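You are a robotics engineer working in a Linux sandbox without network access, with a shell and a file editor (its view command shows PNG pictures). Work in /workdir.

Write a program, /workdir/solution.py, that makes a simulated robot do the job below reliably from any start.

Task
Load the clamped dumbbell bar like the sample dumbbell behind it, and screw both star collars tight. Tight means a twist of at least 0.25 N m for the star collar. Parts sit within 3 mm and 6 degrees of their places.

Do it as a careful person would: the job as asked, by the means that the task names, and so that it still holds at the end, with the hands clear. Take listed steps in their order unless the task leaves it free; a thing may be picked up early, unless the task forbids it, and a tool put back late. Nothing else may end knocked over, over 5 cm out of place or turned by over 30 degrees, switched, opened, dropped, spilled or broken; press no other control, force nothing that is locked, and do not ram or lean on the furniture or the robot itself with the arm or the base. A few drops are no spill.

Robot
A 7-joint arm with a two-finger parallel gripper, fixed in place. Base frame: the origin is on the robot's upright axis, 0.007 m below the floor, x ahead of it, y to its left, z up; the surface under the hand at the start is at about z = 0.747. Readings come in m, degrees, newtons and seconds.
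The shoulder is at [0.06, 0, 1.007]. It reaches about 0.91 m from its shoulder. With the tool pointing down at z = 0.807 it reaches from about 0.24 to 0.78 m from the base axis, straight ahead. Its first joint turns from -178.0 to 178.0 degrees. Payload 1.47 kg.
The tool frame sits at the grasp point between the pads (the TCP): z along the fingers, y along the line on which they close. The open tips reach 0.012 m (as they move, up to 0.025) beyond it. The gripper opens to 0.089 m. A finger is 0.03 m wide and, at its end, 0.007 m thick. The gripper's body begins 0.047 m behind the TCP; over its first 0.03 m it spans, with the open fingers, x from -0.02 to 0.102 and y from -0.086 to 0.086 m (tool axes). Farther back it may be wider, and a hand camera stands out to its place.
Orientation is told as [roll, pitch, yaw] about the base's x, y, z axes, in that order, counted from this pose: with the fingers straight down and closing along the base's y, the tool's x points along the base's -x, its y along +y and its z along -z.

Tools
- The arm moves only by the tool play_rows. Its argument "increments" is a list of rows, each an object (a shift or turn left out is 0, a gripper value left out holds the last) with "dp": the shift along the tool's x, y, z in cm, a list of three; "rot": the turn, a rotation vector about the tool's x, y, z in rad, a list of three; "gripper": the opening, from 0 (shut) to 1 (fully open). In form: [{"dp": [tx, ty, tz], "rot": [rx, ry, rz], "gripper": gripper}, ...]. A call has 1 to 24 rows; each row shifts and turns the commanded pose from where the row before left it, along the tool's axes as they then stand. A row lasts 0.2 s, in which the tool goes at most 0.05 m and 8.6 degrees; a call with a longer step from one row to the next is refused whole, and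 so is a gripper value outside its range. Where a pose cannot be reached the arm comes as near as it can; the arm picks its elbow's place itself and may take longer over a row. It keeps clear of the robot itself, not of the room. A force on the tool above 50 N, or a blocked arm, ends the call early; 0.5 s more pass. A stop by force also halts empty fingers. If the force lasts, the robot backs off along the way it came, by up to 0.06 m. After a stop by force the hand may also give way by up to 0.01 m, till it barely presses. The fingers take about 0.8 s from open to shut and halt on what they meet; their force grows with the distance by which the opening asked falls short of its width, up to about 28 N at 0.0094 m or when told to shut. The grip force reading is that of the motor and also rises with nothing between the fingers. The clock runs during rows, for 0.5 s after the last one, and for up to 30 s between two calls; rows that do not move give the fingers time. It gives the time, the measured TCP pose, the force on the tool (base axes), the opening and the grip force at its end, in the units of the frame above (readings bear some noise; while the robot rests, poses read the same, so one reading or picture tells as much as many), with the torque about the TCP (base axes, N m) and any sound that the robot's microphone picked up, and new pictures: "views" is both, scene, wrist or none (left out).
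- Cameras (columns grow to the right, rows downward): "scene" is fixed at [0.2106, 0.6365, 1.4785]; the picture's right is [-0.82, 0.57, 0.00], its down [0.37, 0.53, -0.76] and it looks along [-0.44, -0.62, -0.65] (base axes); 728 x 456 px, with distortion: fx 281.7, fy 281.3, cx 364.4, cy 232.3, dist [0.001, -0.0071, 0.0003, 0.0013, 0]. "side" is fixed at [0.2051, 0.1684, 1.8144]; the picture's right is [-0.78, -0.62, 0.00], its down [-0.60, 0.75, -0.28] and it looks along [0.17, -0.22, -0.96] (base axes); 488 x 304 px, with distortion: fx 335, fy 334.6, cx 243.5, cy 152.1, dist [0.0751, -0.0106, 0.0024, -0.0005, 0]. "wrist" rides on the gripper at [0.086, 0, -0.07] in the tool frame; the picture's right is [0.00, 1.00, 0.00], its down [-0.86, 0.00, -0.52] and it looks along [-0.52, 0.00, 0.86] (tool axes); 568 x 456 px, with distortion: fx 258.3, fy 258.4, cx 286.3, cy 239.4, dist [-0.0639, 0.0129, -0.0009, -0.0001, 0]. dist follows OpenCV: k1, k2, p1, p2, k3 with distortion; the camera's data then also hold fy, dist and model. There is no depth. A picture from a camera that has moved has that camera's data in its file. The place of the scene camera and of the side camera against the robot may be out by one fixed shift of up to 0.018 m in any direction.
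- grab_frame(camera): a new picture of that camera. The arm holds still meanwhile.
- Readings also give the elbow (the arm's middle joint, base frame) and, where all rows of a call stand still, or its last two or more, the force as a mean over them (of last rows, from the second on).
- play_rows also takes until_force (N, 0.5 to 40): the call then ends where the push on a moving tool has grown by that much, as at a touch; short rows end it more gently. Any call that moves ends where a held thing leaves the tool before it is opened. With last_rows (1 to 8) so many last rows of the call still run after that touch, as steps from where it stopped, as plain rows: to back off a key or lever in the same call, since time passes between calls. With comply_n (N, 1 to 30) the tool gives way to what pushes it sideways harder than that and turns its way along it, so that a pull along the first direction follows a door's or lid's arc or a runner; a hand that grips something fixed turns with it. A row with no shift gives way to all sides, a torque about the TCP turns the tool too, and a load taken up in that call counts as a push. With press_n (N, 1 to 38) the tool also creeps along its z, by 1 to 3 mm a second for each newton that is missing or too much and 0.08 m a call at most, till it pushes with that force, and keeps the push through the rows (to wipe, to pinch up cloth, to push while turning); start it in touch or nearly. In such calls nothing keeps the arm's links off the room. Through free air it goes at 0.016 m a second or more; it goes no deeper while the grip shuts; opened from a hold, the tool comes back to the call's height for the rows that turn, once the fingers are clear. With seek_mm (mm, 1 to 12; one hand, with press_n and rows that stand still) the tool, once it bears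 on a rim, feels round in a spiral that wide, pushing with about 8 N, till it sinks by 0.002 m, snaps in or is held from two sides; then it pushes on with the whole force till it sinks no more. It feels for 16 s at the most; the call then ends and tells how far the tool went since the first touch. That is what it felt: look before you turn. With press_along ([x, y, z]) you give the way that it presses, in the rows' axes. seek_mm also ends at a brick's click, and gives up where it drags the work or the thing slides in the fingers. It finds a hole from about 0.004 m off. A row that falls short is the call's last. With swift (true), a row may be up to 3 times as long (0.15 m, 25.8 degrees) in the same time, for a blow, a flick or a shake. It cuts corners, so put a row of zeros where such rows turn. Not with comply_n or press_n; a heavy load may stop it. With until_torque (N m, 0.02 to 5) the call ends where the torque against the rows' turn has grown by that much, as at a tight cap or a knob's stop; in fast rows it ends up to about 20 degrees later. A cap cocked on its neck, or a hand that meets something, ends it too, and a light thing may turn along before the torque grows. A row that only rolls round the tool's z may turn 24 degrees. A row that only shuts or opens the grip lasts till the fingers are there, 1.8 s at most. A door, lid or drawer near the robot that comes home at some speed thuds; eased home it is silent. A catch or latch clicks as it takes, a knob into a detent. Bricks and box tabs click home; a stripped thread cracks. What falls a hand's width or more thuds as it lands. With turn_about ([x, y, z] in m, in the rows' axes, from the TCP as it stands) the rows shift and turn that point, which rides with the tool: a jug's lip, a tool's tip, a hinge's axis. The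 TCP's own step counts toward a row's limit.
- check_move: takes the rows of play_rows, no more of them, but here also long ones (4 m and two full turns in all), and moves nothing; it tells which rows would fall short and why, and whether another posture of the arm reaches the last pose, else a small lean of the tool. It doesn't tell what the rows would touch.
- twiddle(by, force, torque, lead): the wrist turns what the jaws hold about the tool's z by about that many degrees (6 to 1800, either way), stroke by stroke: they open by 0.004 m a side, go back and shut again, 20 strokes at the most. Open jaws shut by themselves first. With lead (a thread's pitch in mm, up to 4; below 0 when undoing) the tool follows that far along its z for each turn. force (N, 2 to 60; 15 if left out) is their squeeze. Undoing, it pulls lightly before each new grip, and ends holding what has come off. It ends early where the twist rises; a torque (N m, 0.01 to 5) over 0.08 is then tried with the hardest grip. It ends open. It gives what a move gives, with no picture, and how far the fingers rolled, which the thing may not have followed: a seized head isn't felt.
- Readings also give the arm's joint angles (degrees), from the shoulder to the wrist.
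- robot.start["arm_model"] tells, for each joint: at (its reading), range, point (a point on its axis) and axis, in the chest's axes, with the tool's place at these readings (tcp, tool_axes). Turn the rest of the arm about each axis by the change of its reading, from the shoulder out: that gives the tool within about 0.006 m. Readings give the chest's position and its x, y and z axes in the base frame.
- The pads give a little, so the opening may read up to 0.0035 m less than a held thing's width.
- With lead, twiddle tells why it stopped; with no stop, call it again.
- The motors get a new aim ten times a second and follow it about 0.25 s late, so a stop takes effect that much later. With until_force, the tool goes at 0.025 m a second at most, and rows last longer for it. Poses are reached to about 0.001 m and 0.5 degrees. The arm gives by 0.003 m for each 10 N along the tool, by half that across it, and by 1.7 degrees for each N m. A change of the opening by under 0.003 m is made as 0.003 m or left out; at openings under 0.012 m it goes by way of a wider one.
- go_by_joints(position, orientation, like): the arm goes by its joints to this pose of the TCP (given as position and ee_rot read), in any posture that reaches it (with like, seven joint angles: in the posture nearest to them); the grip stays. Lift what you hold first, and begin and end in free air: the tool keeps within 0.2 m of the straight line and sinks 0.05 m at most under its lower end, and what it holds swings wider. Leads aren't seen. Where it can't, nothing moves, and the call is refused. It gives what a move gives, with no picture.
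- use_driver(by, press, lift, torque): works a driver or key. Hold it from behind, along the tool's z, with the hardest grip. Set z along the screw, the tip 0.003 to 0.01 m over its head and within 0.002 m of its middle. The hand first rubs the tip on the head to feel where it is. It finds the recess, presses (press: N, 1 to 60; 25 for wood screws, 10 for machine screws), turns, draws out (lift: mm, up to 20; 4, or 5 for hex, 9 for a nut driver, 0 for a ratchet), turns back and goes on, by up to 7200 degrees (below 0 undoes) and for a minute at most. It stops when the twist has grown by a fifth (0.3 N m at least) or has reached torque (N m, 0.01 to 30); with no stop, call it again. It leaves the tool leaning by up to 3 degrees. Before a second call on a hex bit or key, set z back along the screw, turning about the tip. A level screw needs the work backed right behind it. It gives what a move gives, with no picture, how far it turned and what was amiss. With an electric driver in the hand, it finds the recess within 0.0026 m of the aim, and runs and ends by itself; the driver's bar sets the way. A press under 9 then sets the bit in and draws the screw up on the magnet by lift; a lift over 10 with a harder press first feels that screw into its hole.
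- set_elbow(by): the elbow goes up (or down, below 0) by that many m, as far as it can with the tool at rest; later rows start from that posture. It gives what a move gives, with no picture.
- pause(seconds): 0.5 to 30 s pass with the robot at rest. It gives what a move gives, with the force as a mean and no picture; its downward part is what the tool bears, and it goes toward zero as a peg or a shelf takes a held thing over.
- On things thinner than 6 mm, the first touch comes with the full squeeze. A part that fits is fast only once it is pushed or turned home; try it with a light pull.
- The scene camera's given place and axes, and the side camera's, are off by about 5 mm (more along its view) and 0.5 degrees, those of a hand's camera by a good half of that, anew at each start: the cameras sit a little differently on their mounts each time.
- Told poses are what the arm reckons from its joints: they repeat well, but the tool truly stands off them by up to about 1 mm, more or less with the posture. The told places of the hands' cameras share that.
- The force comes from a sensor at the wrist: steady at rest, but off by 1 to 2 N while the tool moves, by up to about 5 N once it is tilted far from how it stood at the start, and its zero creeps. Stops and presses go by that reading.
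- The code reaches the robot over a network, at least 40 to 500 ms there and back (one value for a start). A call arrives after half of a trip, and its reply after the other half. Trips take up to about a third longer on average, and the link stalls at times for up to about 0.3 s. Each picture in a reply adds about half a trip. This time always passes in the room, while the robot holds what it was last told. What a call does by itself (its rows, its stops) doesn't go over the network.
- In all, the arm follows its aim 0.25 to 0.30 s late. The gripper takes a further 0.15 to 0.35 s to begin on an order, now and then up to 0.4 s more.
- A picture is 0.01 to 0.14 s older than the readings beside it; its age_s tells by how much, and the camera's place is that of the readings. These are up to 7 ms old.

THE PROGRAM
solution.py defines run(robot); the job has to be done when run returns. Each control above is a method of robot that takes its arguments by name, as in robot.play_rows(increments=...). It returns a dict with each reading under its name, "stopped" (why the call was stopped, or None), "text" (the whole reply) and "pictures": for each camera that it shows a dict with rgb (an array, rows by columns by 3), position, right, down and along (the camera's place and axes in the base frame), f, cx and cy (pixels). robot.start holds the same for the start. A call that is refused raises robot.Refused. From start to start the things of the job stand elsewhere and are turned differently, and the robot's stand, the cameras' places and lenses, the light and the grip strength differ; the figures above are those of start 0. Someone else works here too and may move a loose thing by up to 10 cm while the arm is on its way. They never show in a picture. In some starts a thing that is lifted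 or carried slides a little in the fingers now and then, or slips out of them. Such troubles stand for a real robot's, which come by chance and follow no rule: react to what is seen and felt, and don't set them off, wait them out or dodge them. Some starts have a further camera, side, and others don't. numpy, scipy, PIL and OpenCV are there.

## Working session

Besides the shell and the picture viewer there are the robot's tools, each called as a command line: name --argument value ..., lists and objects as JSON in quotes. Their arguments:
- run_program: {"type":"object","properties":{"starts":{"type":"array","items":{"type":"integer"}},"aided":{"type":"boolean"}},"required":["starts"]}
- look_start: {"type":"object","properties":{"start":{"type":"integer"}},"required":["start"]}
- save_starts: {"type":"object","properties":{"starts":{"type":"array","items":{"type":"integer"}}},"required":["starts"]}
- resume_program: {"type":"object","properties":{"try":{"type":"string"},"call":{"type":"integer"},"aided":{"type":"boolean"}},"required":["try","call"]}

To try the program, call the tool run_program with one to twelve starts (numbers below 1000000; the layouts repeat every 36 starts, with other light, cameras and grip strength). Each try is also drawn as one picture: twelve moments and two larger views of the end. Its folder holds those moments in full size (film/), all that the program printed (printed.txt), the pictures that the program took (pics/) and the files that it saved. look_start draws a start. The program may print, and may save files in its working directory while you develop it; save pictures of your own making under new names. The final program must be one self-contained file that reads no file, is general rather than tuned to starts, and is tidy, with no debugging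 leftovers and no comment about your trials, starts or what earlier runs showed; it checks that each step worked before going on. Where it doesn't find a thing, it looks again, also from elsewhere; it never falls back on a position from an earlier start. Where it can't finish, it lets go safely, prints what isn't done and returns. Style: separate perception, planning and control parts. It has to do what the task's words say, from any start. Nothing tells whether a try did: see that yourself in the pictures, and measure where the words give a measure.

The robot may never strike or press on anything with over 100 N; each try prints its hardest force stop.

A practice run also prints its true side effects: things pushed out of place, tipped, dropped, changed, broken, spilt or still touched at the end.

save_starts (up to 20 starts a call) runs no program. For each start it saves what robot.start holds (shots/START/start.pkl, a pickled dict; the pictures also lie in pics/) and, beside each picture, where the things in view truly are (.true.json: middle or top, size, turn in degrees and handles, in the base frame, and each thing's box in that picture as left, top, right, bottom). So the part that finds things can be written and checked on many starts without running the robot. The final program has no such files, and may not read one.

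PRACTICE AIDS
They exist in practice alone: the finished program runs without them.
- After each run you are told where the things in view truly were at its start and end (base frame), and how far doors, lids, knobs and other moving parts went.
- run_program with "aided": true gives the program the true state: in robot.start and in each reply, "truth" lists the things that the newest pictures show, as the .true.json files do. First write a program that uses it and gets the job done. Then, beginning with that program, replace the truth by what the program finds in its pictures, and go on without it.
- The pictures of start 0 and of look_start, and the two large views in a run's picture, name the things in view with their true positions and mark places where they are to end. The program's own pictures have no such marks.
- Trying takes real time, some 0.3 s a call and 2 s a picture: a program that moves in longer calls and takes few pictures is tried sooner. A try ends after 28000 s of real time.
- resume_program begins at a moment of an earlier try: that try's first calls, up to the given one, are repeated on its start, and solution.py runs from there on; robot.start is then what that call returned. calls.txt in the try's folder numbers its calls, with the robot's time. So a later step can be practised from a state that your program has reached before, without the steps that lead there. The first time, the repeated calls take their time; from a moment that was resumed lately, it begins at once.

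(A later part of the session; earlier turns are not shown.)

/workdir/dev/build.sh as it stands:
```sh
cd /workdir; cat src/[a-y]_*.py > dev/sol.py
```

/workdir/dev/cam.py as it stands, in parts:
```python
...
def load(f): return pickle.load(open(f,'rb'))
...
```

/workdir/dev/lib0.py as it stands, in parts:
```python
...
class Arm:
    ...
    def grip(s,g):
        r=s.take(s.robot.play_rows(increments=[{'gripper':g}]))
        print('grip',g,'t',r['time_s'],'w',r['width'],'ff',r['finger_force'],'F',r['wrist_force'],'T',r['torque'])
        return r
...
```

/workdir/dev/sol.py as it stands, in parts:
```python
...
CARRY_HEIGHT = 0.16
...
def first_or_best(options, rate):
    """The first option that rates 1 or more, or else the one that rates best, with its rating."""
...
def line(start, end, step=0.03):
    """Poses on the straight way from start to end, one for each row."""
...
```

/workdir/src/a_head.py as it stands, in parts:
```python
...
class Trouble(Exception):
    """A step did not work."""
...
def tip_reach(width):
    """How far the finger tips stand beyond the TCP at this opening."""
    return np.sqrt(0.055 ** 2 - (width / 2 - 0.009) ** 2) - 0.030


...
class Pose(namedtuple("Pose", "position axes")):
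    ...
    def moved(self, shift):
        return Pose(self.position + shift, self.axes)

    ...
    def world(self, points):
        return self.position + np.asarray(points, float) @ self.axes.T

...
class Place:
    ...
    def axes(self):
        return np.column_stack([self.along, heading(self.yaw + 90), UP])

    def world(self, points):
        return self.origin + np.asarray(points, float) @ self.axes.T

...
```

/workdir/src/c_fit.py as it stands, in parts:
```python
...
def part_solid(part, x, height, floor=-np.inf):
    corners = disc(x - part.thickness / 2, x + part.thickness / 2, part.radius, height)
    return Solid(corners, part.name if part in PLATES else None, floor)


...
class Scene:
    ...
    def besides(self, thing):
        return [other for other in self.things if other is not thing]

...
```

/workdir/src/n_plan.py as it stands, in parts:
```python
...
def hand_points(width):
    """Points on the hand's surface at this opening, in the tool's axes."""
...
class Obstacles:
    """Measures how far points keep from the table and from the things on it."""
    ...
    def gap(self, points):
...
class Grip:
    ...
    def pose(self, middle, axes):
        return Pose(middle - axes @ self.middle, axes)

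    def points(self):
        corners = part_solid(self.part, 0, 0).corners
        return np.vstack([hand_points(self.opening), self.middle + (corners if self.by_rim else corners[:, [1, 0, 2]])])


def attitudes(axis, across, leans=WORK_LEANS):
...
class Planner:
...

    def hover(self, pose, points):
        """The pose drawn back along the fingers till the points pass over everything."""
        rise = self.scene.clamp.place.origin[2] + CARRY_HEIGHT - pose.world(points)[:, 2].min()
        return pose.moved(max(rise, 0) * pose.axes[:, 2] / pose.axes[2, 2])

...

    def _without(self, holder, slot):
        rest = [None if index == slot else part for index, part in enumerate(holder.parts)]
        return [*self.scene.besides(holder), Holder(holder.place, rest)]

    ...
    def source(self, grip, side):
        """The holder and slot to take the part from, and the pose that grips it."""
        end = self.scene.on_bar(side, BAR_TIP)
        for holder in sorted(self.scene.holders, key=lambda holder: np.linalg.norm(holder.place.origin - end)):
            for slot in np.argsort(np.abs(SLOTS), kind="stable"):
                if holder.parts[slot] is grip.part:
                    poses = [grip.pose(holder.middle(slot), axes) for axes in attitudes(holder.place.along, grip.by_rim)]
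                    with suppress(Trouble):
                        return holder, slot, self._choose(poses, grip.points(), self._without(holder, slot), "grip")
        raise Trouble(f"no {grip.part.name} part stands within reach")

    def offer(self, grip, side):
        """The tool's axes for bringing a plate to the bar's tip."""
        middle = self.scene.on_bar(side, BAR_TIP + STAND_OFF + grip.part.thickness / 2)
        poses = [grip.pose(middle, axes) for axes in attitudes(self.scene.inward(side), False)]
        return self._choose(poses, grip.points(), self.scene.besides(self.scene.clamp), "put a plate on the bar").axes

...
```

```bash
cd /workdir && cat src/p_arm.py dev/t7.py dev/e7.py
```

```text
# ======================================================================================
# Control
# ======================================================================================

REST = [None] * 3


class Arm:
    """Moves the tool. Rows count from the commanded pose, which is tracked here as aim."""

    def __init__(self, robot, reach):
        self.robot, self.reach = robot, reach
        self.reading = robot.start
        self.aim = self.pose

    @property
    def pose(self):
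        axes = Rotation.from_euler("xyz", self.reading["ee_rot"], degrees=True).as_matrix() @ TOOL_AT_ZERO
        return Pose(np.asarray(self.reading["position"], float), axes)

    @property
    def force(self):
        return np.asarray(self.reading.get("mean force", self.reading["wrist_force"]), float)

    @property
    def torque(self):
        return np.asarray(self.reading["torque"], float)

    @property
    def width(self):
        return self.reading["width"]

    def _row(self, step):
        if step is None:
            return {}
        if not isinstance(step, Pose):
            return {"gripper": float(np.clip(step / FULL_OPENING, 0, 1))}
        before, self.aim = self.aim, step
        return {"dp": (100 * before.local(step.position)).tolist(),
                "rot": Rotation.from_matrix(before.axes.T @ step.axes).as_rotvec().tolist()}

    def play(self, steps, **limits):
        """Run steps: a pose, an opening or None for a rest. Tells whether a stop ended them."""
        for first in range(0, len(steps), 24):
            rows = [self._row(step) for step in steps[first:first + 24]]
            self.reading = self.robot.play_rows(increments=rows, **limits)
            fell_short = "out of reach" in self.reading["text"]
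            if self.reading["stopped"] or fell_short:
                self.aim = self.pose
                if fell_short:
                    raise Trouble("a pose is out of reach")
                return True
        return False

    def recentre(self, share=0.5):
        """At rest in free air the measured pose shows where the commanded one has crept to."""
        twist = Rotation.from_matrix(self.aim.axes.T @ self.pose.axes).as_rotvec()
        self.aim = Pose(self.aim.position + share * (self.pose.position - self.aim.position),
                        self.aim.axes @ Rotation.from_rotvec(share * twist).as_matrix())

    def jump(self, pose):
        """Go by the joints, into the posture that the plans count on."""
        angles = Rotation.from_matrix(pose.axes @ TOOL_AT_ZERO).as_euler("xyz", degrees=True)
        self.reading = self.robot.go_by_joints(position=pose.position.tolist(), orientation=angles.tolist(),
                                               like=self.reach.posture(pose.position))
        self.aim = self.pose

    def travel(self, pose):
        if self.play(self.reach.arc(self.aim, pose) + REST):
            raise Trouble("the arm was stopped on its way: " + self.reading["stopped"])
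        self.recentre()
import sys,pickle,time; sys.path.insert(0,'dev')
import sol; from sol import *
L=pickle.load(open('dev/layouts.pkl','rb')); N={p.name:p for p in (*PLATES,COLLAR)}; N[None]=None
FULL=[RED,RED,BLUE,BLUE,YELLOW,COLLAR]
if len(sys.argv)>2: FULL=[{p.name[0]:p for p in (*PLATES,COLLAR)}[c] for c in sys.argv[2]]
last=[0]; fb=sol.first_or_best
def spy(o,r):
    x=fb(o,r); last[0]=x[0]; return x
sol.first_or_best=spy
def tl(ax): return '%d'%round(np.degrees(np.arccos(min(1,-ax[2,2]))))+('(%.1f)'%last[0] if last[0]<1 else '')
for i in eval(sys.argv[1]):
    l=L[i]; t0=time.time()
    reach=Reach(pickle.load(open(f'shots/{i}/start.pkl','rb')))
    sc=Scene(Clamp(Place(*l['clamp'])),Sample(Place(*l['sample']),{-1:FULL,1:FULL}),[Holder(Place(o,y),[N[n] for n in ps]) for o,y,ps in l['holders']])
    P=Planner(reach,sc); out=[]
    try:
      for side in (1,-1):
        for part in FULL[:-1]:
            while r:=P.room(side,part):
                pose,op=P.handle(r[0]); out.append('SHIFT %s %d h%s'%(type(r[0]).__name__,1000*np.linalg.norm(r[1]),tl(pose.axes))); r[0].place=Place(r[0].place.origin+r[1],r[0].place.yaw)
            g=Grip(part,np.array([0,0,part.reach])); h,s,pose=P.source(g,side); a=tl(pose.axes); h.parts[s]=None
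            b=tl(P.offer(g,side)); sc.clamp.loads[side].append(part); c=tl(P.straddle(side,sc.stack_face(side)+0.024).axes)
            out.append(f'{part.name[0]}{a}'+(f'/{b}/{c}' if part is YELLOW or '(' in b+c else ''))
      for side in (1,-1):
        st=P.stroke(side); h,s,pose=P.source(st.grip,side); h.parts[s]=None
        out.append('C%s %s %d..%d'%(tl(pose.axes),'in' if st.grip.middle[0]>0 else 'out',st.first,st.last))
    except Trouble as e: out.append('!!! '+str(e))
    print(i,' '.join(out),'%.0fs'%(time.time()-t0),flush=True)


import pickle
def run(robot):
    np.set_printoptions(suppress=True,linewidth=200,precision=3)
    reach=Reach(robot.start); arm=Arm(robot,reach); cal=Calibration()
    shots={}
    truth={}
    def shot(name):
        r=robot.grab_frame(camera='wrist'); d=dict(r['pictures']['wrist']); d['tool']=tuple(arm.pose); d['width']=arm.width; d['truth']=r.get('truth')
        shots[name]=d
        j=reach.joints(arm.aim)
        print(name,arm.reading['time_s'],arm.reading['joint angles'],None if j is None else np.round(j),np.round(1000*(arm.pose.position-arm.aim.position),1),arm.force)
        return d
    vs=[View(p,0.0888,cal) for k,p in robot.start['pictures'].items()]
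    for k,v in zip(robot.start['pictures'],vs):
        if k!='wrist': v.clear[:]=1
    (sc,clamp),=Search(vs,np.array([0.4,0.2,ROUGH_TABLE_Z]),0.6,0.005).best(clamp_pattern,np.arange(0,180,10))
    az=reach.bearing(clamp.origin); print(sc,clamp)
    arm.jump(Pose(reach.shoulder+0.38*heading(az),turn(heading(az-90),28)@upright(az)).at_height(1.14)); arm.play(REST)
    d=shot('survey')
    v=View(d,arm.width,cal)
    (sc,clamp),=Search([v],clamp.origin,0.06,0.003).best(clamp_pattern,np.arange(az,az+180,4)); print(sc,clamp)
    T=d['truth']; T=T['things'] if isinstance(T,dict) else T
    az=reach.bearing(clamp.origin)
    for n,(dist,yaw,tilt) in enumerate([(0.28,80,35),(0.25,80,0),(0.24,0,15),(0.25,-80,0),(0.28,-80,35)]):
        arm.travel(reach.viewpoint(clamp.origin+0.06*UP,dist,az+yaw,tilt)); shot('cal%d'%n)
    for t in T:
        if 'sample' in t['name']:
            c=np.array(t['centre']); yaw=t['yaw']+90
            if heading(yaw)@reach.outward(c)<0: yaw+=180
            for n,s in enumerate((-1,1)):
                arm.travel(reach.viewpoint(c+s*0.095*heading(yaw+90),0.29,yaw,31,heading(yaw-90))); shot('sample%d'%n)
    n=0
    for t in sorted(T,key=lambda t:-reach.bearing(np.array(t['centre']))):
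        if 'holder' in t['name']:
            c=np.array(t['centre']); yaw=t['yaw']+90
            if heading(yaw)@reach.outward(c)<0: yaw+=180
            arm.travel(reach.viewpoint(c,0.29,yaw,15)); shot('holder%d'%n); n+=1
    pickle.dump(dict(shots=shots,start={k:v for k,v in robot.start.items() if k!='pictures'}),open('shots.pkl','wb'))
```

View /workdir/start0/pics/000_side.png

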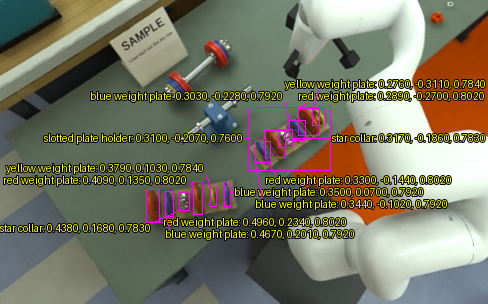

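```bash
cd /workdir && cat dev/show.py dev/draw.py dev/t1.py dev/lib0.py dev/lib1.py dev/e3.py dev/e4.py dev/e5.py dev/e6.py; ls runs/010_start42 runs/010_start42/*/; python dev/show.py tmp/a.png 1 3 runs/010_start42/shots.pkl@survey runs/010_start42/shots.pkl@cal0 runs/010_start42/shots.pkl@cal2 runs/010_start42/shots.pkl@holder0 runs/010_start42/shots.pkl@sample0 runs/010_start42/shots.pkl@sample1
```

```text
import sys,pickle,cv2,numpy as np
out=sys.argv[1]; sc=float(sys.argv[2]); cols=int(sys.argv[3]); ims=[]
for f in sys.argv[4:]:
    crop=None; key=None
    if ':' in f: f,c=f.split(':'); crop=list(map(int,c.split(',')))
    label='/'.join(f.split('/')[-2:])
    if '@' in f: f,key=f.split('@')
    if f.endswith('pkl'):
        d=pickle.load(open(f,'rb')); d=d['shots'][key] if key else d; im=d['rgb'][:,:,::-1]
    else: im=cv2.imread(f)
    if crop: im=im[crop[1]:crop[3],crop[0]:crop[2]]
    im=cv2.resize(im,None,fx=sc,fy=sc,interpolation=cv2.INTER_CUBIC if sc>1 else cv2.INTER_AREA)
    cv2.putText(im,label,(3,14),0,0.45,(0,255,255),1)
    ims.append(im)
h=max(i.shape[0] for i in ims); w=max(i.shape[1] for i in ims)
ims=[cv2.copyMakeBorder(i,0,h-i.shape[0],0,w-i.shape[1],0) for i in ims]
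while len(ims)%cols: ims.append(np.zeros_like(ims[0]))
cv2.imwrite(out,np.vstack([np.hstack(ims[i:i+cols]) for i in range(0,len(ims),cols)]))
import cv2,numpy as np
def draw(sol,v,things,sc=2,span=3):
    im=cv2.resize(np.clip(v.rgb,0,255).astype(np.uint8)[:,:,::-1],None,fx=sc,fy=sc,interpolation=cv2.INTER_CUBIC)
    for e in sol.find_edges(v,things,span):
        m=sol.misfit(e,e.thing.place,None); P=v.project(e.thing.place.world(e.points))
        for p,f,d in zip(P,e.found,m):
            c=(0,0,0) if not f else (0,255,0) if abs(d)<0.6 else (255,0,255) if d>0 else (255,255,0)
            cv2.circle(im,tuple(np.round(((p+0.5)*sc-0.5)*16).astype(int)),20,c,-1,cv2.LINE_AA,4)
    return im
def montage(ims,cols,out):
    h=max(i.shape[0] for i in ims); w=max(i.shape[1] for i in ims)
    ims=[cv2.copyMakeBorder(i,0,h-i.shape[0],0,w-i.shape[1],0) for i in ims]
    while len(ims)%cols: ims.append(np.zeros_like(ims[0]))
    cv2.imwrite(out,np.vstack([np.hstack(ims[i:i+cols]) for i in range(0,len(ims),cols)]))
import sys,pickle,time,glob; sys.path.insert(0,'dev')
import sol; from sol import *; from draw import *
np.set_printoptions(suppress=True,linewidth=200,precision=2)
res={}
for f in sys.argv[1:]:
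    S=pickle.load(open(f,'rb'))['shots']; cal=Calibration(); t0=time.time()
    V={k:View(d,d['width'],cal) for k,d in S.items()}; vs=list(V.values())
    T={}
    for d in S.values():
        for t in d['truth']['things'] if isinstance(d['truth'],dict) else d['truth']: T[t['name'],tuple(t['centre'])]=t
    mid=V['survey'].pose()[0]*[1.3,1.3,0]+[0,0,ROUGH_TABLE_Z]
    cal.table_colour=table_colour([V['survey']],mid)
    for v in vs: v.sort_colours()
    r=Search([V['survey']],mid,0.3,0.005).best(clamp_pattern,np.arange(0,180,6),2); print(f,cal.table_colour,[round(x[0],2) for x in r])
    (sc,pl),=Search(vs[:6],r[0][1].origin,0.03,0.003).best(clamp_pattern,np.arange(0,180,3))
    clamp=Clamp(pl); q=fit(vs[:6],[clamp],calibrate=True); print(' clamp',sc,q,1000*clamp.place.origin,round(clamp.place.yaw,2),1000*cal.mount[:3],np.degrees(cal.mount[3:]),round(time.time()-t0,1))
    se=Search(vs[:6],clamp.place.origin,0.4,0.004)
    H=se.best(holder_pattern,np.arange(0,180,3),3); Sm=se.best(sample_pattern,np.arange(0,180,3),2)
    print(' holders',[(round(s,2),p.origin,p.yaw) for s,p in H]); print(' sample',[(round(s,2),p.origin,p.yaw) for s,p in Sm],round(time.time()-t0,1))
    hs=[Holder(p,read_slots([V['survey']],p)) for s,p in H[:2]]
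    for h in hs: print('  ',[p and p.name for p in h.parts])
    sm=Sample(Sm[0][1])
    for k in V:
        if 'sample' in k:
            side=np.sign(sm.place.local(V[k].pose()[0])[0]); l=read_load(V[k],sm.place,side); print('  load',l and [p.name for p in l])
    q=fit(vs,[clamp]+hs,calibrate=True); print(' all',np.array(q),1000*clamp.place.origin,round(clamp.place.yaw,2),1000*cal.mount[:3],np.degrees(cal.mount[3:]),round(time.time()-t0,1))
    for h in hs:
        E=[]
        for x,p in zip(SLOTS,h.parts):
            if p is None: continue
            c=h.place.world([x,0,p.stand]); k=min(T,key=lambda k:np.linalg.norm(c-k[1])); E.append(1000*(c-k[1])@h.place.axes)
        print('   err',np.mean(E,0),np.abs(E).max(0))
    res[f]=(cal,[clamp]+hs)
    if len(sys.argv)==2: montage([draw(sol,V[k],[clamp]+hs)[:620] for k in ['survey','cal0','cal2','cal3']],2,'tmp/a.png')
pickle.dump(res,open('tmp/fits.pkl','wb'))
import numpy as np, cv2, pickle
from scipy.spatial.transform import Rotation as Rot
R0=np.diag([-1.,1.,-1.])
def pose_of(r):
    return np.array(r['position'],float), Rot.from_euler('xyz',r['ee_rot'],degrees=True).as_matrix()@R0
def euler_of(R):
    return Rot.from_matrix(R@R0.T).as_euler('xyz',degrees=True).tolist()
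def unit(v):
    v=np.array(v,float); return v/np.linalg.norm(v)
def frame(z,y):
    z=unit(z); y=np.array(y,float); y=unit(y-z*(y@z)); return np.column_stack([np.cross(y,z),y,z])
def rz(d): return Rot.from_euler('z',d,degrees=True).as_matrix()
def rv(a,d): return Rot.from_rotvec(unit(a)*np.radians(d)).as_matrix()
CAMP=np.array([0.086,0,-0.07]); CAMA=unit([-0.5165,0,0.8563])
class Arm:
    def __init__(s,robot):
        s.robot=robot; s.r=robot.start; s.p,s.R=pose_of(s.r); s.shots=[]
    def rows(s,p,R,step=0.04,ang=8.0,g=None):
        p=np.array(p,float)
        w=Rot.from_matrix(s.R.T@R).as_rotvec()
        n=max(1,int(np.ceil(max(np.linalg.norm(p-s.p)/step,np.degrees(np.linalg.norm(w))/ang))))
        out=[];Rc=s.R.copy()
        for i in range(n):
            row={'dp':(100*Rc.T@(p-s.p)/n).tolist(),'rot':(w/n).tolist()}
            if g is not None: row['gripper']=g
            out.append(row); Rc=Rc@Rot.from_rotvec(w/n).as_matrix()
        return out
    def take(s,r):
        s.r=r; s.p,s.R=pose_of(r); return r
    def move(s,p,R=None,step=0.04,ang=8.0,g=None,**k):
        R=s.R if R is None else R
        rows=s.rows(p,R,step,ang,g)
        for i in range(0,len(rows),24):
            r=s.take(s.robot.play_rows(increments=rows[i:i+24],**k))
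            if r['stopped']: print('STOP',r['stopped']); break
        print('t=%.1f'%r['time_s'],'err mm',np.round(1000*(s.p-p),1),'deg',np.round(np.degrees(Rot.from_matrix(R.T@s.R).as_rotvec()),2),'F',r['wrist_force'],'T',r['torque'],'w',r['width'],r['joint angles'])
        return r
    def grip(s,g):
        r=s.take(s.robot.play_rows(increments=[{'gripper':g}]))
        print('grip',g,'t',r['time_s'],'w',r['width'],'ff',r['finger_force'],'F',r['wrist_force'],'T',r['torque'])
        return r
    def shot(s,name,cam='wrist'):
        r=s.robot.grab_frame(camera=cam)
        d=dict(r['pictures'][cam]); d['tool']=(s.p.copy(),s.R.copy()); d['truth']=r.get('truth'); d['width']=s.r['width']
        pickle.dump(d,open(name+'.pkl','wb'))
        return d
    def look(s,target,R,dist):
        return s.move(np.array(target)-R@(CAMP+CAMA*dist),R)
    def pause(s,t=0.5,tag=''):
        r=s.take(s.robot.pause(seconds=t)); print('pause',tag,'t',r['time_s'],r['position'],r['ee_rot'],'F',r['wrist_force'],'T',r['torque'],'w',r['width'],r['finger_force']); return r
    def touch(s,d,f=3,step=0.002,**k):
        rows=s.rows(s.p+np.array(d),s.R,step)
        r=s.take(s.robot.play_rows(increments=rows[:24],until_force=f,**k)); print('touch',r['stopped'],r['position'],r['wrist_force'])
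        return r
UP=np.array([0,0,1.])
class Arm2(Arm):
    """s.p,s.R: commanded; s.mp,s.mR measured"""
    def __init__(s,robot,B=None,c=None):
        Arm.__init__(s,robot); s.mp,s.mR=s.p.copy(),s.R.copy(); s.B=B; s.c=c
    def take(s,r):
        s.r=r; s.mp,s.mR=pose_of(r); return r
    def rep(s,tag):
        r=s.r; B=s.B
        extra=[l for l in r['text'].split('\n') if l.split(':')[0] not in ('time_s','position','ee_rot','wrist_force','torque','width','finger_force','joint angles','elbow','chest position','chest axes','mean force',"joints allow a turn about the tool's z of")]
        print('%-8s t=%.0f'%(tag,r['time_s']),'at',np.round(1000*(s.mp-s.c)@B,1),'err',np.round(1000*(s.mp-s.p)@B,1),np.round(np.degrees(Rot.from_matrix(s.mR@s.R.T).as_rotvec())@B,1),'F',np.round(np.array(r['wrist_force'])@B,1),'T',np.round(np.array(r['torque'])@B,2),'w %.1f'%(1000*r['width']),'ff',r['finger_force'],[e[:110] for e in extra] or '')
    def go(s,p,R=None,step=0.04,ang=8.0,g=None,tag='go',rest=0,**k):
        R=s.R if R is None else R; p=np.array(p,float)
        rows=s.rows(p,R,step,ang,g)+[{}]*rest
        p0=s.p.copy()
        for i in range(0,len(rows),24):
            r=s.take(s.robot.play_rows(increments=rows[i:i+24],**k))
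            if r['stopped']: break
        if r['stopped']:
            d=unit(p-p0); s.p=p0+d*((s.mp-p0)@d)
        else: s.p,s.R=p,R
        s.rep(tag); return r
    def jaw(s,w,tag='jaw'):
        s.take(s.robot.play_rows(increments=[{'gripper':w/0.0888},{},{}])); s.rep(tag)
    def wait(s,tag='wait'):
        s.take(s.robot.pause(seconds=0.5)); s.rep(tag)
np.set_printoptions(suppress=True,linewidth=200)
def run(robot):
    c=np.array([0.4399,0.3457,0.835]); u=rz(126.87)@[1,0,0]; out=rz(36.87)@[1,0,0]
    a=Arm2(robot,np.column_stack([u,out,UP]),c)
    Rf=frame(-UP,-u); Rx=frame(-UP,out)
    p=np.array([0.25,0.40,0.99])
    a.take(robot.go_by_joints(position=p.tolist(),orientation=euler_of(Rf),like=[60,0,0,100,0,80,20])); a.p,a.R=p,Rf; a.rep('joints')
    Rh=frame(-UP,-(rz(133)@[1,0,0]))
    stack=0.070
    for n,(pc,t,rt) in enumerate([([0.225,0.42,0.795],0.011,0.024),([0.165,0.484,0.785],0.009,0.017),([0.255,0.388,0.777],0.008,0.0165)]):
        pc=np.array(pc); h=rt+0.025
        a.go([pc[0],pc[1],0.95],Rh,g=(t+0.010)/0.0888)
        a.go([pc[0],pc[1],0.89],rest=2); a.shot('pre%d'%n)
        a.go(pc+h*UP,step=0.005,until_force=5,tag='down')
        a.jaw(0)
        a.go([pc[0],pc[1],0.97],step=0.02,rest=2,tag='lift'); a.shot('held%d'%n)
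        q=c+u*(0.144+0.02)+h*UP
        a.go([q[0],q[1],0.97],Rf)
        a.go(q,step=0.02,rest=3,tag='pre'); a.shot('tip%d'%n)
        q=q-(a.mp-a.p); a.go(q,rest=3,tag='corr')
        end=stack+t/2+(0.018 if n else 0.012)
        for x in list(np.arange(0.144,end,-0.012))+[end]:
            r=a.go(q+u*(x-0.164),step=0.004,until_force=8,tag='in')
            if r['stopped']: break
        a.jaw(t+0.006,'open'); a.shot('rel%d'%n)
        a.go(a.p+0.05*UP,step=0.01)
        a.go(c+u*0.165+0.09*UP,Rx,g=0.032/0.0888)
        a.go(c+u*0.165+0.013*UP,step=0.02)
        a.go(c+u*0.08+0.013*UP,step=0.004,until_force=10,tag='push'); a.wait(); a.shot('push%d'%n)
        stack+=t
        a.go(a.p+0.01*u); a.go(a.p+0.1*UP)
    pc=np.array([0.195,0.452,0.776])
    Rc=frame(-UP,rz(44)@[1,0,0])
    a.go([pc[0],pc[1],0.95],Rh,g=0.028/0.0888); a.go([pc[0],pc[1],0.87],rest=2); a.shot('col')
    a.shot('scene','scene')
def run(robot):
    c=np.array([0.4399,0.3457,0.835]); u=rz(127.4)@[1,0,0]; out=rz(37.4)@[1,0,0]
    a=Arm2(robot,np.column_stack([u,out,UP]),c)
    Rx=frame(-UP,-out)
    pc=np.array([0.195,0.452,0.776]); ax=rz(133.5)@[1,0,0]
    Rc=frame(-UP,-(rz(43.5)@[1,0,0]))
    a.go(a.p+0.08*UP)
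    g=pc+0.008*ax+0.0075*UP
    a.go([g[0],g[1],0.95],Rc,g=0.062/0.0888)
    a.go([g[0],g[1],0.84],rest=2); a.shot('pre')
    a.go(g,step=0.005,until_force=5,tag='down')
    a.jaw(0); a.shot('gr')
    a.go([g[0],g[1],0.95],step=0.02,rest=2,tag='lift'); a.shot('held')
    q=c+u*(0.144+0.009+0.008+0.01)+0.0075*UP
    a.go([q[0],q[1],0.95],Rx); a.go(q,step=0.02,rest=3,tag='pre'); a.shot('tip')
    a.go(q-0.035*u,step=0.002,until_force=5,tag='on'); a.wait(); a.shot('on')
    a.go(a.p-0.001*u,rest=2,tag='press')
    def swing(d,lead,tag,**k):
        n=int(np.ceil(abs(d)/7.5)); rows=[]
        for i in range(n):
            Q=rv(-u,d/n); p=c+Q@(a.p-c)-u*lead*d/n/360; R=Q@a.R
            rows+=a.rows(p,R,1,9); a.p,a.R=p,R
        a.take(robot.play_rows(increments=rows+[{}],**k)); a.rep(tag); 
    for k in range(3): swing(-15,0,'back')
    print(a.r['joint angles'])
    for k in range(5): swing(15,0.006,'fwd')
    print(a.r['joint angles'])
    a.shot('turned')
    a.go(a.p+0.001*u,rest=2,tag='pull')
    a.go(a.p+0.001*u,rest=2,tag='pull')
    a.go(a.p+0.001*u,rest=2,tag='pull')
def run(robot):
    c=np.array([0.4399,0.3457,0.835]); u=rz(127.4)@[1,0,0]; out=rz(37.4)@[1,0,0]
    a=Arm2(robot,np.column_stack([u,out,UP]),c)
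    def swing(d,lead,st=8.0):
        n=int(np.ceil(abs(d)/st)); rows=[]
        for i in range(n):
            Q=rv(-u,d/n); p=c+Q@(a.p-c)-u*lead*d/n/360; R=Q@a.R
            rows+=a.rows(p,R,1,9); a.p,a.R=p,R
        return rows
    def play(rows,tag,**k):
        r=a.take(robot.play_rows(increments=rows,**k)); a.rep(tag); return r
    play(swing(24,0.006),'first')
    for k in range(60):
        r=a.take(robot.play_rows(increments=[{'gripper':0.064/0.0888}]+swing(-60,0)+[{},{},{'gripper':0}]))
        if k<3 or k%6==0: a.rep('regrip'); print(r['joint angles'])
        if k%6==0: a.shot('s%02d'%k)
        r=play(swing(60,0.006),'turn%d'%k,until_torque=0.15)
        if k<3 or k%6==0: print(r['joint angles'])
        if r['stopped']: break
    print(r['text'])
    a.wait(); a.shot('end')
def run(robot):
    c=np.array([0.4399,0.3457,0.835]); u=rz(127.4)@[1,0,0]; out=rz(37.4)@[1,0,0]
    a=Arm2(robot,np.column_stack([u,out,UP]),c)
    def swing(d,lead,st=8.0):
        n=int(np.ceil(abs(d)/st)); rows=[]
        for i in range(n):
            Q=rv(-u,d/n); p=c+Q@(a.p-c)-u*lead*d/n/360; R=Q@a.R
            rows+=a.rows(p,R,1,9); a.p,a.R=p,R
        return rows
    def play(rows,tag,**k):
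        r=a.take(robot.play_rows(increments=rows,**k)); a.rep(tag); return r
    a.jaw(0.064)
    a.go(c+0.135*u+0.006*UP,rest=2)
    # drift test, open
    for k in range(3):
        play(swing(-35,0)+swing(35,0)+[{},{}],'free')
    for k in range(3):
        a.jaw(0); a.jaw(0.064)
    a.jaw(0)
    for k in range(12):
        r=play(swing(1.5,0.006)+[{},{}],'step%d'%k)
        if r['width']>0.053: break
    a.wait(); a.wait()
    a.jaw(0.064); a.jaw(0);a.jaw(0.064)
    a.go(a.p+0.1*UP)
    print('rounding test')
    for k in range(3):
        play([{'dp':[0.004,0.0,0.014]}]*20+[{},{}],'tiny')
runs/010_start42:
calls.txt
film
film.png
pics
printed.txt
shots.pkl
solution.py

runs/010_start42/film/:
00_0s.png
01_0s.png
02_5s.png
03_5s.png
04_11s.png
05_11s.png
06_18s.png
07_18s.png
08_25s.png
09_25s.png
10_25s.png
11_25s.png

runs/010_start42/pics/:
000_scene.json
000_scene.png
000_side.json
000_side.png
000_wrist.json
000_wrist.png
003_wrist.json
003_wrist.png
006_wrist.json
006_wrist.png
009_wrist.json
009_wrist.png
011_wrist.json
011_wrist.png
014_wrist.json
014_wrist.png
016_wrist.json
016_wrist.png
019_wrist.json
019_wrist.pngTraceback (most recent call last):
  File "/workdir/dev/show.py", line 9, in <module>
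    d=pickle.load(open(f,'rb')); d=d['shots'][key] if key else d; im=d['rgb'][:,:,::-1]
                                   ~~~~~~~~~~^^^^^
KeyError: 'sample0'
```

```bash
cd /workdir && python -c "
import pickle,glob
for f in sorted(glob.glob('runs/010_*/shots.pkl')):
    print(f,list(pickle.load(open(f,'rb'))['shots']))
"; python dev/show.py tmp/a.png 1 3 runs/010_start42/shots.pkl@survey runs/010_start42/shots.pkl@cal0 runs/010_start42/shots.pkl@cal2 runs/010_start42/shots.pkl@cal4 runs/010_start37/shots.pkl@survey runs/010_start37/shots.pkl@holder0
```

```text
runs/010_start37/shots.pkl ['survey', 'cal0', 'cal1', 'cal2', 'cal3', 'cal4', 'sample0', 'sample1', 'holder0', 'holder1']
runs/010_start39/shots.pkl ['survey', 'cal0', 'cal1', 'cal2', 'cal3', 'cal4']
runs/010_start42/shots.pkl ['survey', 'cal0', 'cal1', 'cal2', 'cal3', 'cal4', 'holder0']
runs/010_start44/shots.pkl ['survey', 'cal0', 'cal1', 'cal2', 'cal3', 'cal4', 'sample0', 'sample1', 'holder0']
runs/010_start48/shots.pkl ['survey', 'cal0', 'cal1', 'cal2', 'cal3', 'cal4', 'holder0']
runs/010_start56/shots.pkl ['survey', 'cal0', 'cal1', 'cal2', 'cal3', 'cal4', 'holder0']
```

View /workdir/tmp/a.png

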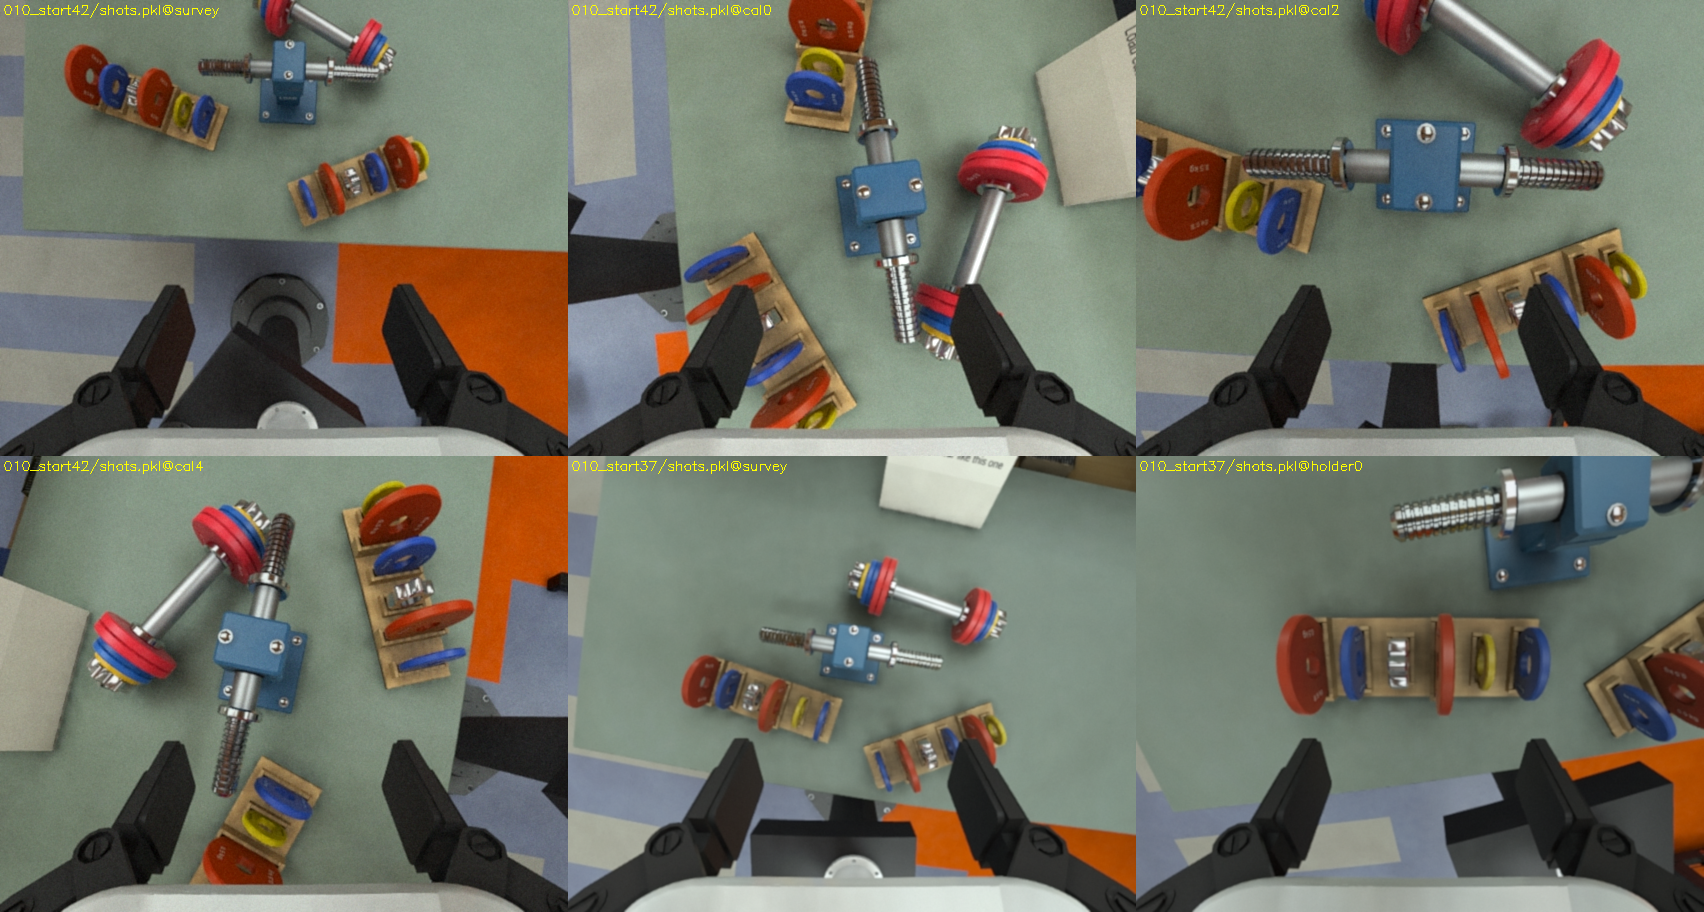

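```bash
cd /workdir && python - <<'E'
import re
s=open('src/n_plan.py').read()
s=s.replace('''    def points(self):
        corners = part_solid(self.part, 0, 0).corners
        return np.vstack([hand_points(self.opening), self.middle + (corners if self.by_rim else corners[:, [1, 0, 2]])])
''','''    def points(self):
        """The hand and the nearer half of the part, which clears the way for the other half."""
        corners = part_solid(self.part, 0, 0).corners[:, [0, 1, 2] if self.by_rim else [1, 0, 2]]
        return np.vstack([hand_points(self.opening), self.middle + corners[corners[:, 2] < 0.001]])
''')
a=s.index('    def hover(self, pose, points):'); b=s.index('    def _without(')
s=s[:a]+'''    def hover(self, pose, part=None):
        """The pose drawn back along the fingers till they, and the part in them, pass over everything."""
        depth = part.reach + part.radius if part else tip_reach(0)
        rise = self.scene.clamp.place.origin[2] + CARRY_HEIGHT + depth - pose.position[2]
        return pose.moved(max(rise, 0) * pose.axes[:, 2] / pose.axes[2, 2])

    def _choose(self, poses, points, things, what, part=None):
        """The first of the poses with a roomy way down to it, or else the roomiest."""
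        obstacles = Obstacles(things)

        def rate(pose):
            hover = self.hover(pose, part)
            ease = self.reach.ease(pose, hover) / self.AMPLE_EASE
            if ease < 0:
                return ease
            way = np.vstack([step.world(points) for step in line(hover, pose, 0.012)])
            return min(ease, obstacles.gap(way) / self.AMPLE_GAP)

        rating, best = first_or_best(poses, rate)
        if rating < 0:
            raise Trouble(f"there is no room to {what}")
        return best

'''+s[b:]
s=s.replace('''return holder, slot, self._choose(poses, grip.points(), self._without(holder, slot), "grip")''','''pose = self._choose(poses, grip.points(), self._without(holder, slot), "grip", grip.part)
                        return holder, slot, pose''')
s=s.replace('''        return self._choose(poses, grip.points(), self.scene.besides(self.scene.clamp), "put a plate on the bar").axes''','''        return self._choose(poses, grip.points(), self.scene.loose, "put a plate on the bar", grip.part).axes''')
s=s.replace('self.scene.besides(self.scene.clamp)','self.scene.loose')
open('src/n_plan.py','w').write(s)
s=open('src/c_fit.py').read()
s=s.replace('''    @property
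    def things(self):
        return [self.clamp, self.sample, *self.holders]
''','''    @property
    def loose(self):
        return [self.sample, *self.holders]

    @property
    def things(self):
        return [self.clamp, *self.loose]
''')
open('src/c_fit.py','w').write(s)
E
sh dev/build.sh; (python dev/t7.py "range(0,18)" > tmp/o1 &  python dev/t7.py "range(18,36)" > tmp/o2; wait); cat tmp/o1 tmp/o2
python - <<'E'
import pickle,numpy as np
L=pickle.load(open('/workdir/dev/layouts.pkl','rb'))
def pol(o): 
    d=o[:2]-[0.06,0]; return '(%4d %.2f)'%(np.degrees(np.arctan2(d[1],d[0])),np.hypot(*d))
for i in range(36):
    l=L[i]; print(i,pol(l['clamp'][0]),pol(l['sample'][0]),[pol(h[0])+''.join(p[0] if p else '-' for p in h[2]) for h in l['holders']])
E
```

```text
0 r0 r0 b0 b0 y0/0/0 r0 r0 b0 b0 y0/0/0 C0 in -43..17 C0 in -17..43 2s
1 r0 r0 b0 b0 y0/0/0 r0 r0 b0 b6 y0/0/0 C0 in -39..21 C0 in -20..26 2s
2 r0 r0 b0 b0 y0/0/0 r0 r0 b0 b0 y0/0/0 C0 in -24..30 C0 in -24..30 2s
3 r0 r6 b0 b0 y0/12/12 r0 r0 b0 b0 y0/0/0 C6(0.4) out 4..44 C0 in -28..10 3s
4 r0 r0 b0 b0 y0/0/0 r0 r0 b0 b0 y0/0/0 C0 out -16..40 C6(0.6) in -22..32 3s
5 r0 r0 b0 b0 y6/0/0 r0 r0 b0 b0 y0/0/0 C0 in -18..28 C0 in -26..20 2s
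6 SHIFT Holder 18 h10(0.9) r6 r18 b12 b0 y0/6/6 !!! there is no room to move the sample 2s
7 r0 r0 b0 b6 y0/0/0 r0 r0 b0 b0 y0/0/0 C0 in -20..32 C0 in -24..26 2s
8 r0 r0 b0 b0 y0/0/0 r0 r0 b0 b0 y0/0/0 C0 in -38..22 C0 in -18..14 2s
9 r0 r0 b0 b0 y0/0/0 r0 r0 b0 b6 y0/0/0 C0 in -16..32 C0 in -24..24 2s
10 SHIFT Holder 16 h10 r0 r0 b0 b18(0.9) y0/6/6 SHIFT Holder 10 h10 r0 r0 b0 b18 y0/0/0 C0 out -2..42 C0 in -26..16 3s
11 r0 r0 b0 b0 y0/0/0 r0 r0 b0 b6 y0/0/0 C0 in -36..24 C0 in -23..37 2s
12 r0 r0 b0 b6 y0/0/0 SHIFT Sample 12 h6 SHIFT Holder 26 h10 r0 r0 b0 b0 y0/0/0 C0 in -22..30 C0 in -24..24 3s
13 r0 r0 b0 b0 y0/0/0 r0 r0 b0 b6 y0/0/0 C0 in -22..30 C0 in -24..28 2s
14 r0 r0 b0 b0 y0/0/0 r0 r0 b0 b0 y0/0/0 C0 in -18..30 C0 in -24..26 2s
15 r0 r0 b0 b0 y0/0/0 r0 r0 b0 b0 y0/0/0 C0 in -40..20 C0 in -18..42 2s
16 SHIFT Holder 8 h10 r0 r0 b0 b0 y0/0/0 r0 r0 b0 b6 y0/0/0 C0 in -18..32 C0 in -24..26 2s
17 SHIFT Holder 22 h10 r0 r0 b0 b0 y0/0/0 SHIFT Holder 24 h10 r0 r0 b0 b18(0.5) y0/0/0 C0 in -14..30 C0 in -26..20 3s
18 r0 r0 b0 b0 y0/0/0 r0 r0 b0 b0 y0/0/0 C0 in -32..26 !!! no collar part stands within reach 3s
19 r0 r0 b0 b0 y0/0/0 r0 r0 b0 b0 y0/0/0 C0 out -23..37 C0 in -20..40 2s
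20 SHIFT Holder 34 h10 r0 r0 b0 b12(0.5) y12/0/0 r0 r0 b0 b6 y0/0/0 C0 in -34..26 C0 in -19..41 3s
21 r0 r0 b0 b0 y0/0/0 r0 r0 b0 b0 y0/0/0 C0 in -10..30 C0 in -28..12 2s
22 r0 r12 b0 b0 y0/0/0 r0 r0 b0 b0 y0/0/0 C0 out -8..40 C0 in -24..20 2s
23 r0 r0 b0 b6 y0/0/0 r0 r0 b0 b0 y0/0/0 C0 in -36..24 C0 in -20..40 2s
24 r0 r0 b0 b0 y0/0/0 r0 r0 b0 b6 y0/0/0 C0 out -14..40 C0 in -22..30 2s
25 r0 r0 b0 b0 y0/0/0 r0 r0 b0 b0 y0/0/0 C0 out -14..42 C6(0.4) in -22..32 3s
26 r0 r0 b0 b0 y0/0/0 r0 r0 b0 b6 y0/0/0 C0 in -22..28 C0 in -26..24 2s
27 r0 r0 b0 b0 y0/0/0 r0 r0 b0 b0 y0/0/0 C0 in -14..28 C0 in -30..12 2s
28 r0 r12 b6 b0 y0/12/6 r0 r0 b0 b0 y0/0/0 C0 out 4..44 C0 in -26..16 3s
29 r0 r0 b0 b6 y0/0/0 r0 r0 b0 b6 y0/0/0 C0 in -24..26 C0 in -26..24 2s
30 r0 r6 b0 b0 y0/0/0 SHIFT Holder 16 h10 r0 r0 b0 b6 y0/0/0 C0 out -14..38 C0 in -24..26 2s
31 r0 r0 b0 b0 y0/0/0 r0 r0 b6 b0 y0/0/0 C0 out -23..37 C6(0.6) in -21..39 3s
32 r0 r0 b0 b0 y0/0/0 r0 r0 b0 b0 y0/0/0 C6(0.3) in -18..30 C0 in -24..24 2s
33 r0 r0 b0 b0 y0/0/0 SHIFT Holder 22 h10 r0 r0 b0 b6 y0/0/0 C0 in -20..28 C0 in -26..24 2s
34 r0 r0 b0 b0 y0/0/0 r0 r0 b0 b0 y0/0/0 C0 in -20..28 C0 in -24..26 2s
35 r0 r0 b0 b0 y0/0/0 r0 r0 b0 b0 y0/0/0 C0 in -28..28 C0 in -22..36 2s
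0 ( -11 0.47) ( -17 0.66) ['( -39 0.32)yrbcrb', '(  22 0.39)byrcbr']
1 (   1 0.47) ( -12 0.58) ['(  23 0.42)byrcbr', '( -27 0.34)yrbcrb']
2 (  46 0.57) (  52 0.72) ['(  63 0.44)byrcbr', '(  22 0.43)yrbcrb']
3 (  66 0.68) (  68 0.88) ['(  79 0.61)byrcbr', '(  44 0.56)yrbcrb']
4 (  66 0.59) (  65 0.75) ['(  88 0.53)byrcbr', '(  52 0.46)yrbcrb']
5 (  35 0.60) (  40 0.77) ['(  15 0.47)yrbcrb', '(  52 0.49)byrcbr']
6 (  36 0.67) (  32 0.78) ['(  21 0.53)yrbcrb', '(  57 0.71)byrcbr']
7 (  61 0.59) (  58 0.78) ['(  80 0.53)byrcbr', '(  36 0.44)yrbcrb']
8 (  23 0.49) (   7 0.57) ['(  56 0.38)byrcbr', '(  -6 0.35)yrbcrb']
9 (  60 0.60) (  53 0.77) ['(  84 0.49)byrcbr', '(  38 0.47)yrbcrb']
10 (  50 0.65) (  57 0.82) ['(  70 0.62)byrcbr', '(  27 0.53)yrbcrb']
11 (  53 0.52) (  62 0.72) ['(  72 0.39)byrcbr', '(  27 0.39)yrbcrb']
12 (  56 0.58) (  49 0.69) ['(  77 0.53)byrcbr', '(  32 0.54)yrbcrb']
13 (  39 0.57) (  48 0.71) ['(  61 0.46)byrcbr', '(  18 0.45)yrbcrb']
14 (  42 0.59) (  43 0.76) ['(  32 0.44)yrbcrb', '(  69 0.57)byrcbr']
15 (   9 0.49) (  10 0.67) ['( -24 0.39)yrbcrb', '(  37 0.39)byrcbr']
16 (  41 0.59) (  47 0.76) ['(  62 0.58)byrcbr', '(  17 0.48)yrbcrb']
17 (  53 0.62) (  60 0.77) ['(  77 0.62)byrcbr', '(  28 0.62)yrbcrb']
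18 (  46 0.54) (  53 0.70) ['(  74 0.49)byrcbr', '(  30 0.45)yrbcrb']
19 (  48 0.55) (  47 0.72) ['(  39 0.37)yrbcrb', '(  71 0.56)byrcbr']
20 (  48 0.51) (  36 0.65) ['(  23 0.45)yrbcrb', '(  71 0.52)byrcbr']
21 (  57 0.64) (  52 0.76) ['(  73 0.47)byrcbr', '(  32 0.52)yrbcrb']
22 (  64 0.63) (  53 0.77) ['(  46 0.45)yrbcrb', '(  88 0.62)byrcbr']
23 (  42 0.51) (  32 0.64) ['(  20 0.42)yrbcrb', '(  71 0.46)byrcbr']
24 (  56 0.59) (  45 0.74) ['(  34 0.49)yrbcrb', '(  75 0.55)byrcbr']
25 (  62 0.59) (  57 0.75) ['(  89 0.50)byrcbr', '(  48 0.46)yrbcrb']
26 (  38 0.59) (  29 0.72) ['(  61 0.54)byrcbr', '(  12 0.56)yrbcrb']
27 (  29 0.63) (  22 0.79) ['(   3 0.57)yrbcrb', '(  48 0.47)byrcbr']
28 (  51 0.66) (  50 0.84) ['(  71 0.63)byrcbr', '(  42 0.50)yrbcrb']
29 (  30 0.58) (  36 0.72) ['(   4 0.52)yrbcrb', '(  56 0.52)byrcbr']
30 (  47 0.60) (  47 0.73) ['(  19 0.53)yrbcrb', '(  72 0.57)byrcbr']
31 (  61 0.55) (  56 0.69) ['(  49 0.41)yrbcrb', '(  84 0.54)byrcbr']
32 (  57 0.59) (  55 0.78) ['(  74 0.54)byrcbr', '(  34 0.43)yrbcrb']
33 (  50 0.59) (  52 0.79) ['(  75 0.49)byrcbr', '(  25 0.62)yrbcrb']
34 (  59 0.59) (  61 0.74) ['(  79 0.53)byrcbr', '(  38 0.45)yrbcrb']
35 (  55 0.54) (  54 0.72) ['(  81 0.52)byrcbr', '(  27 0.43)yrbcrb']
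```

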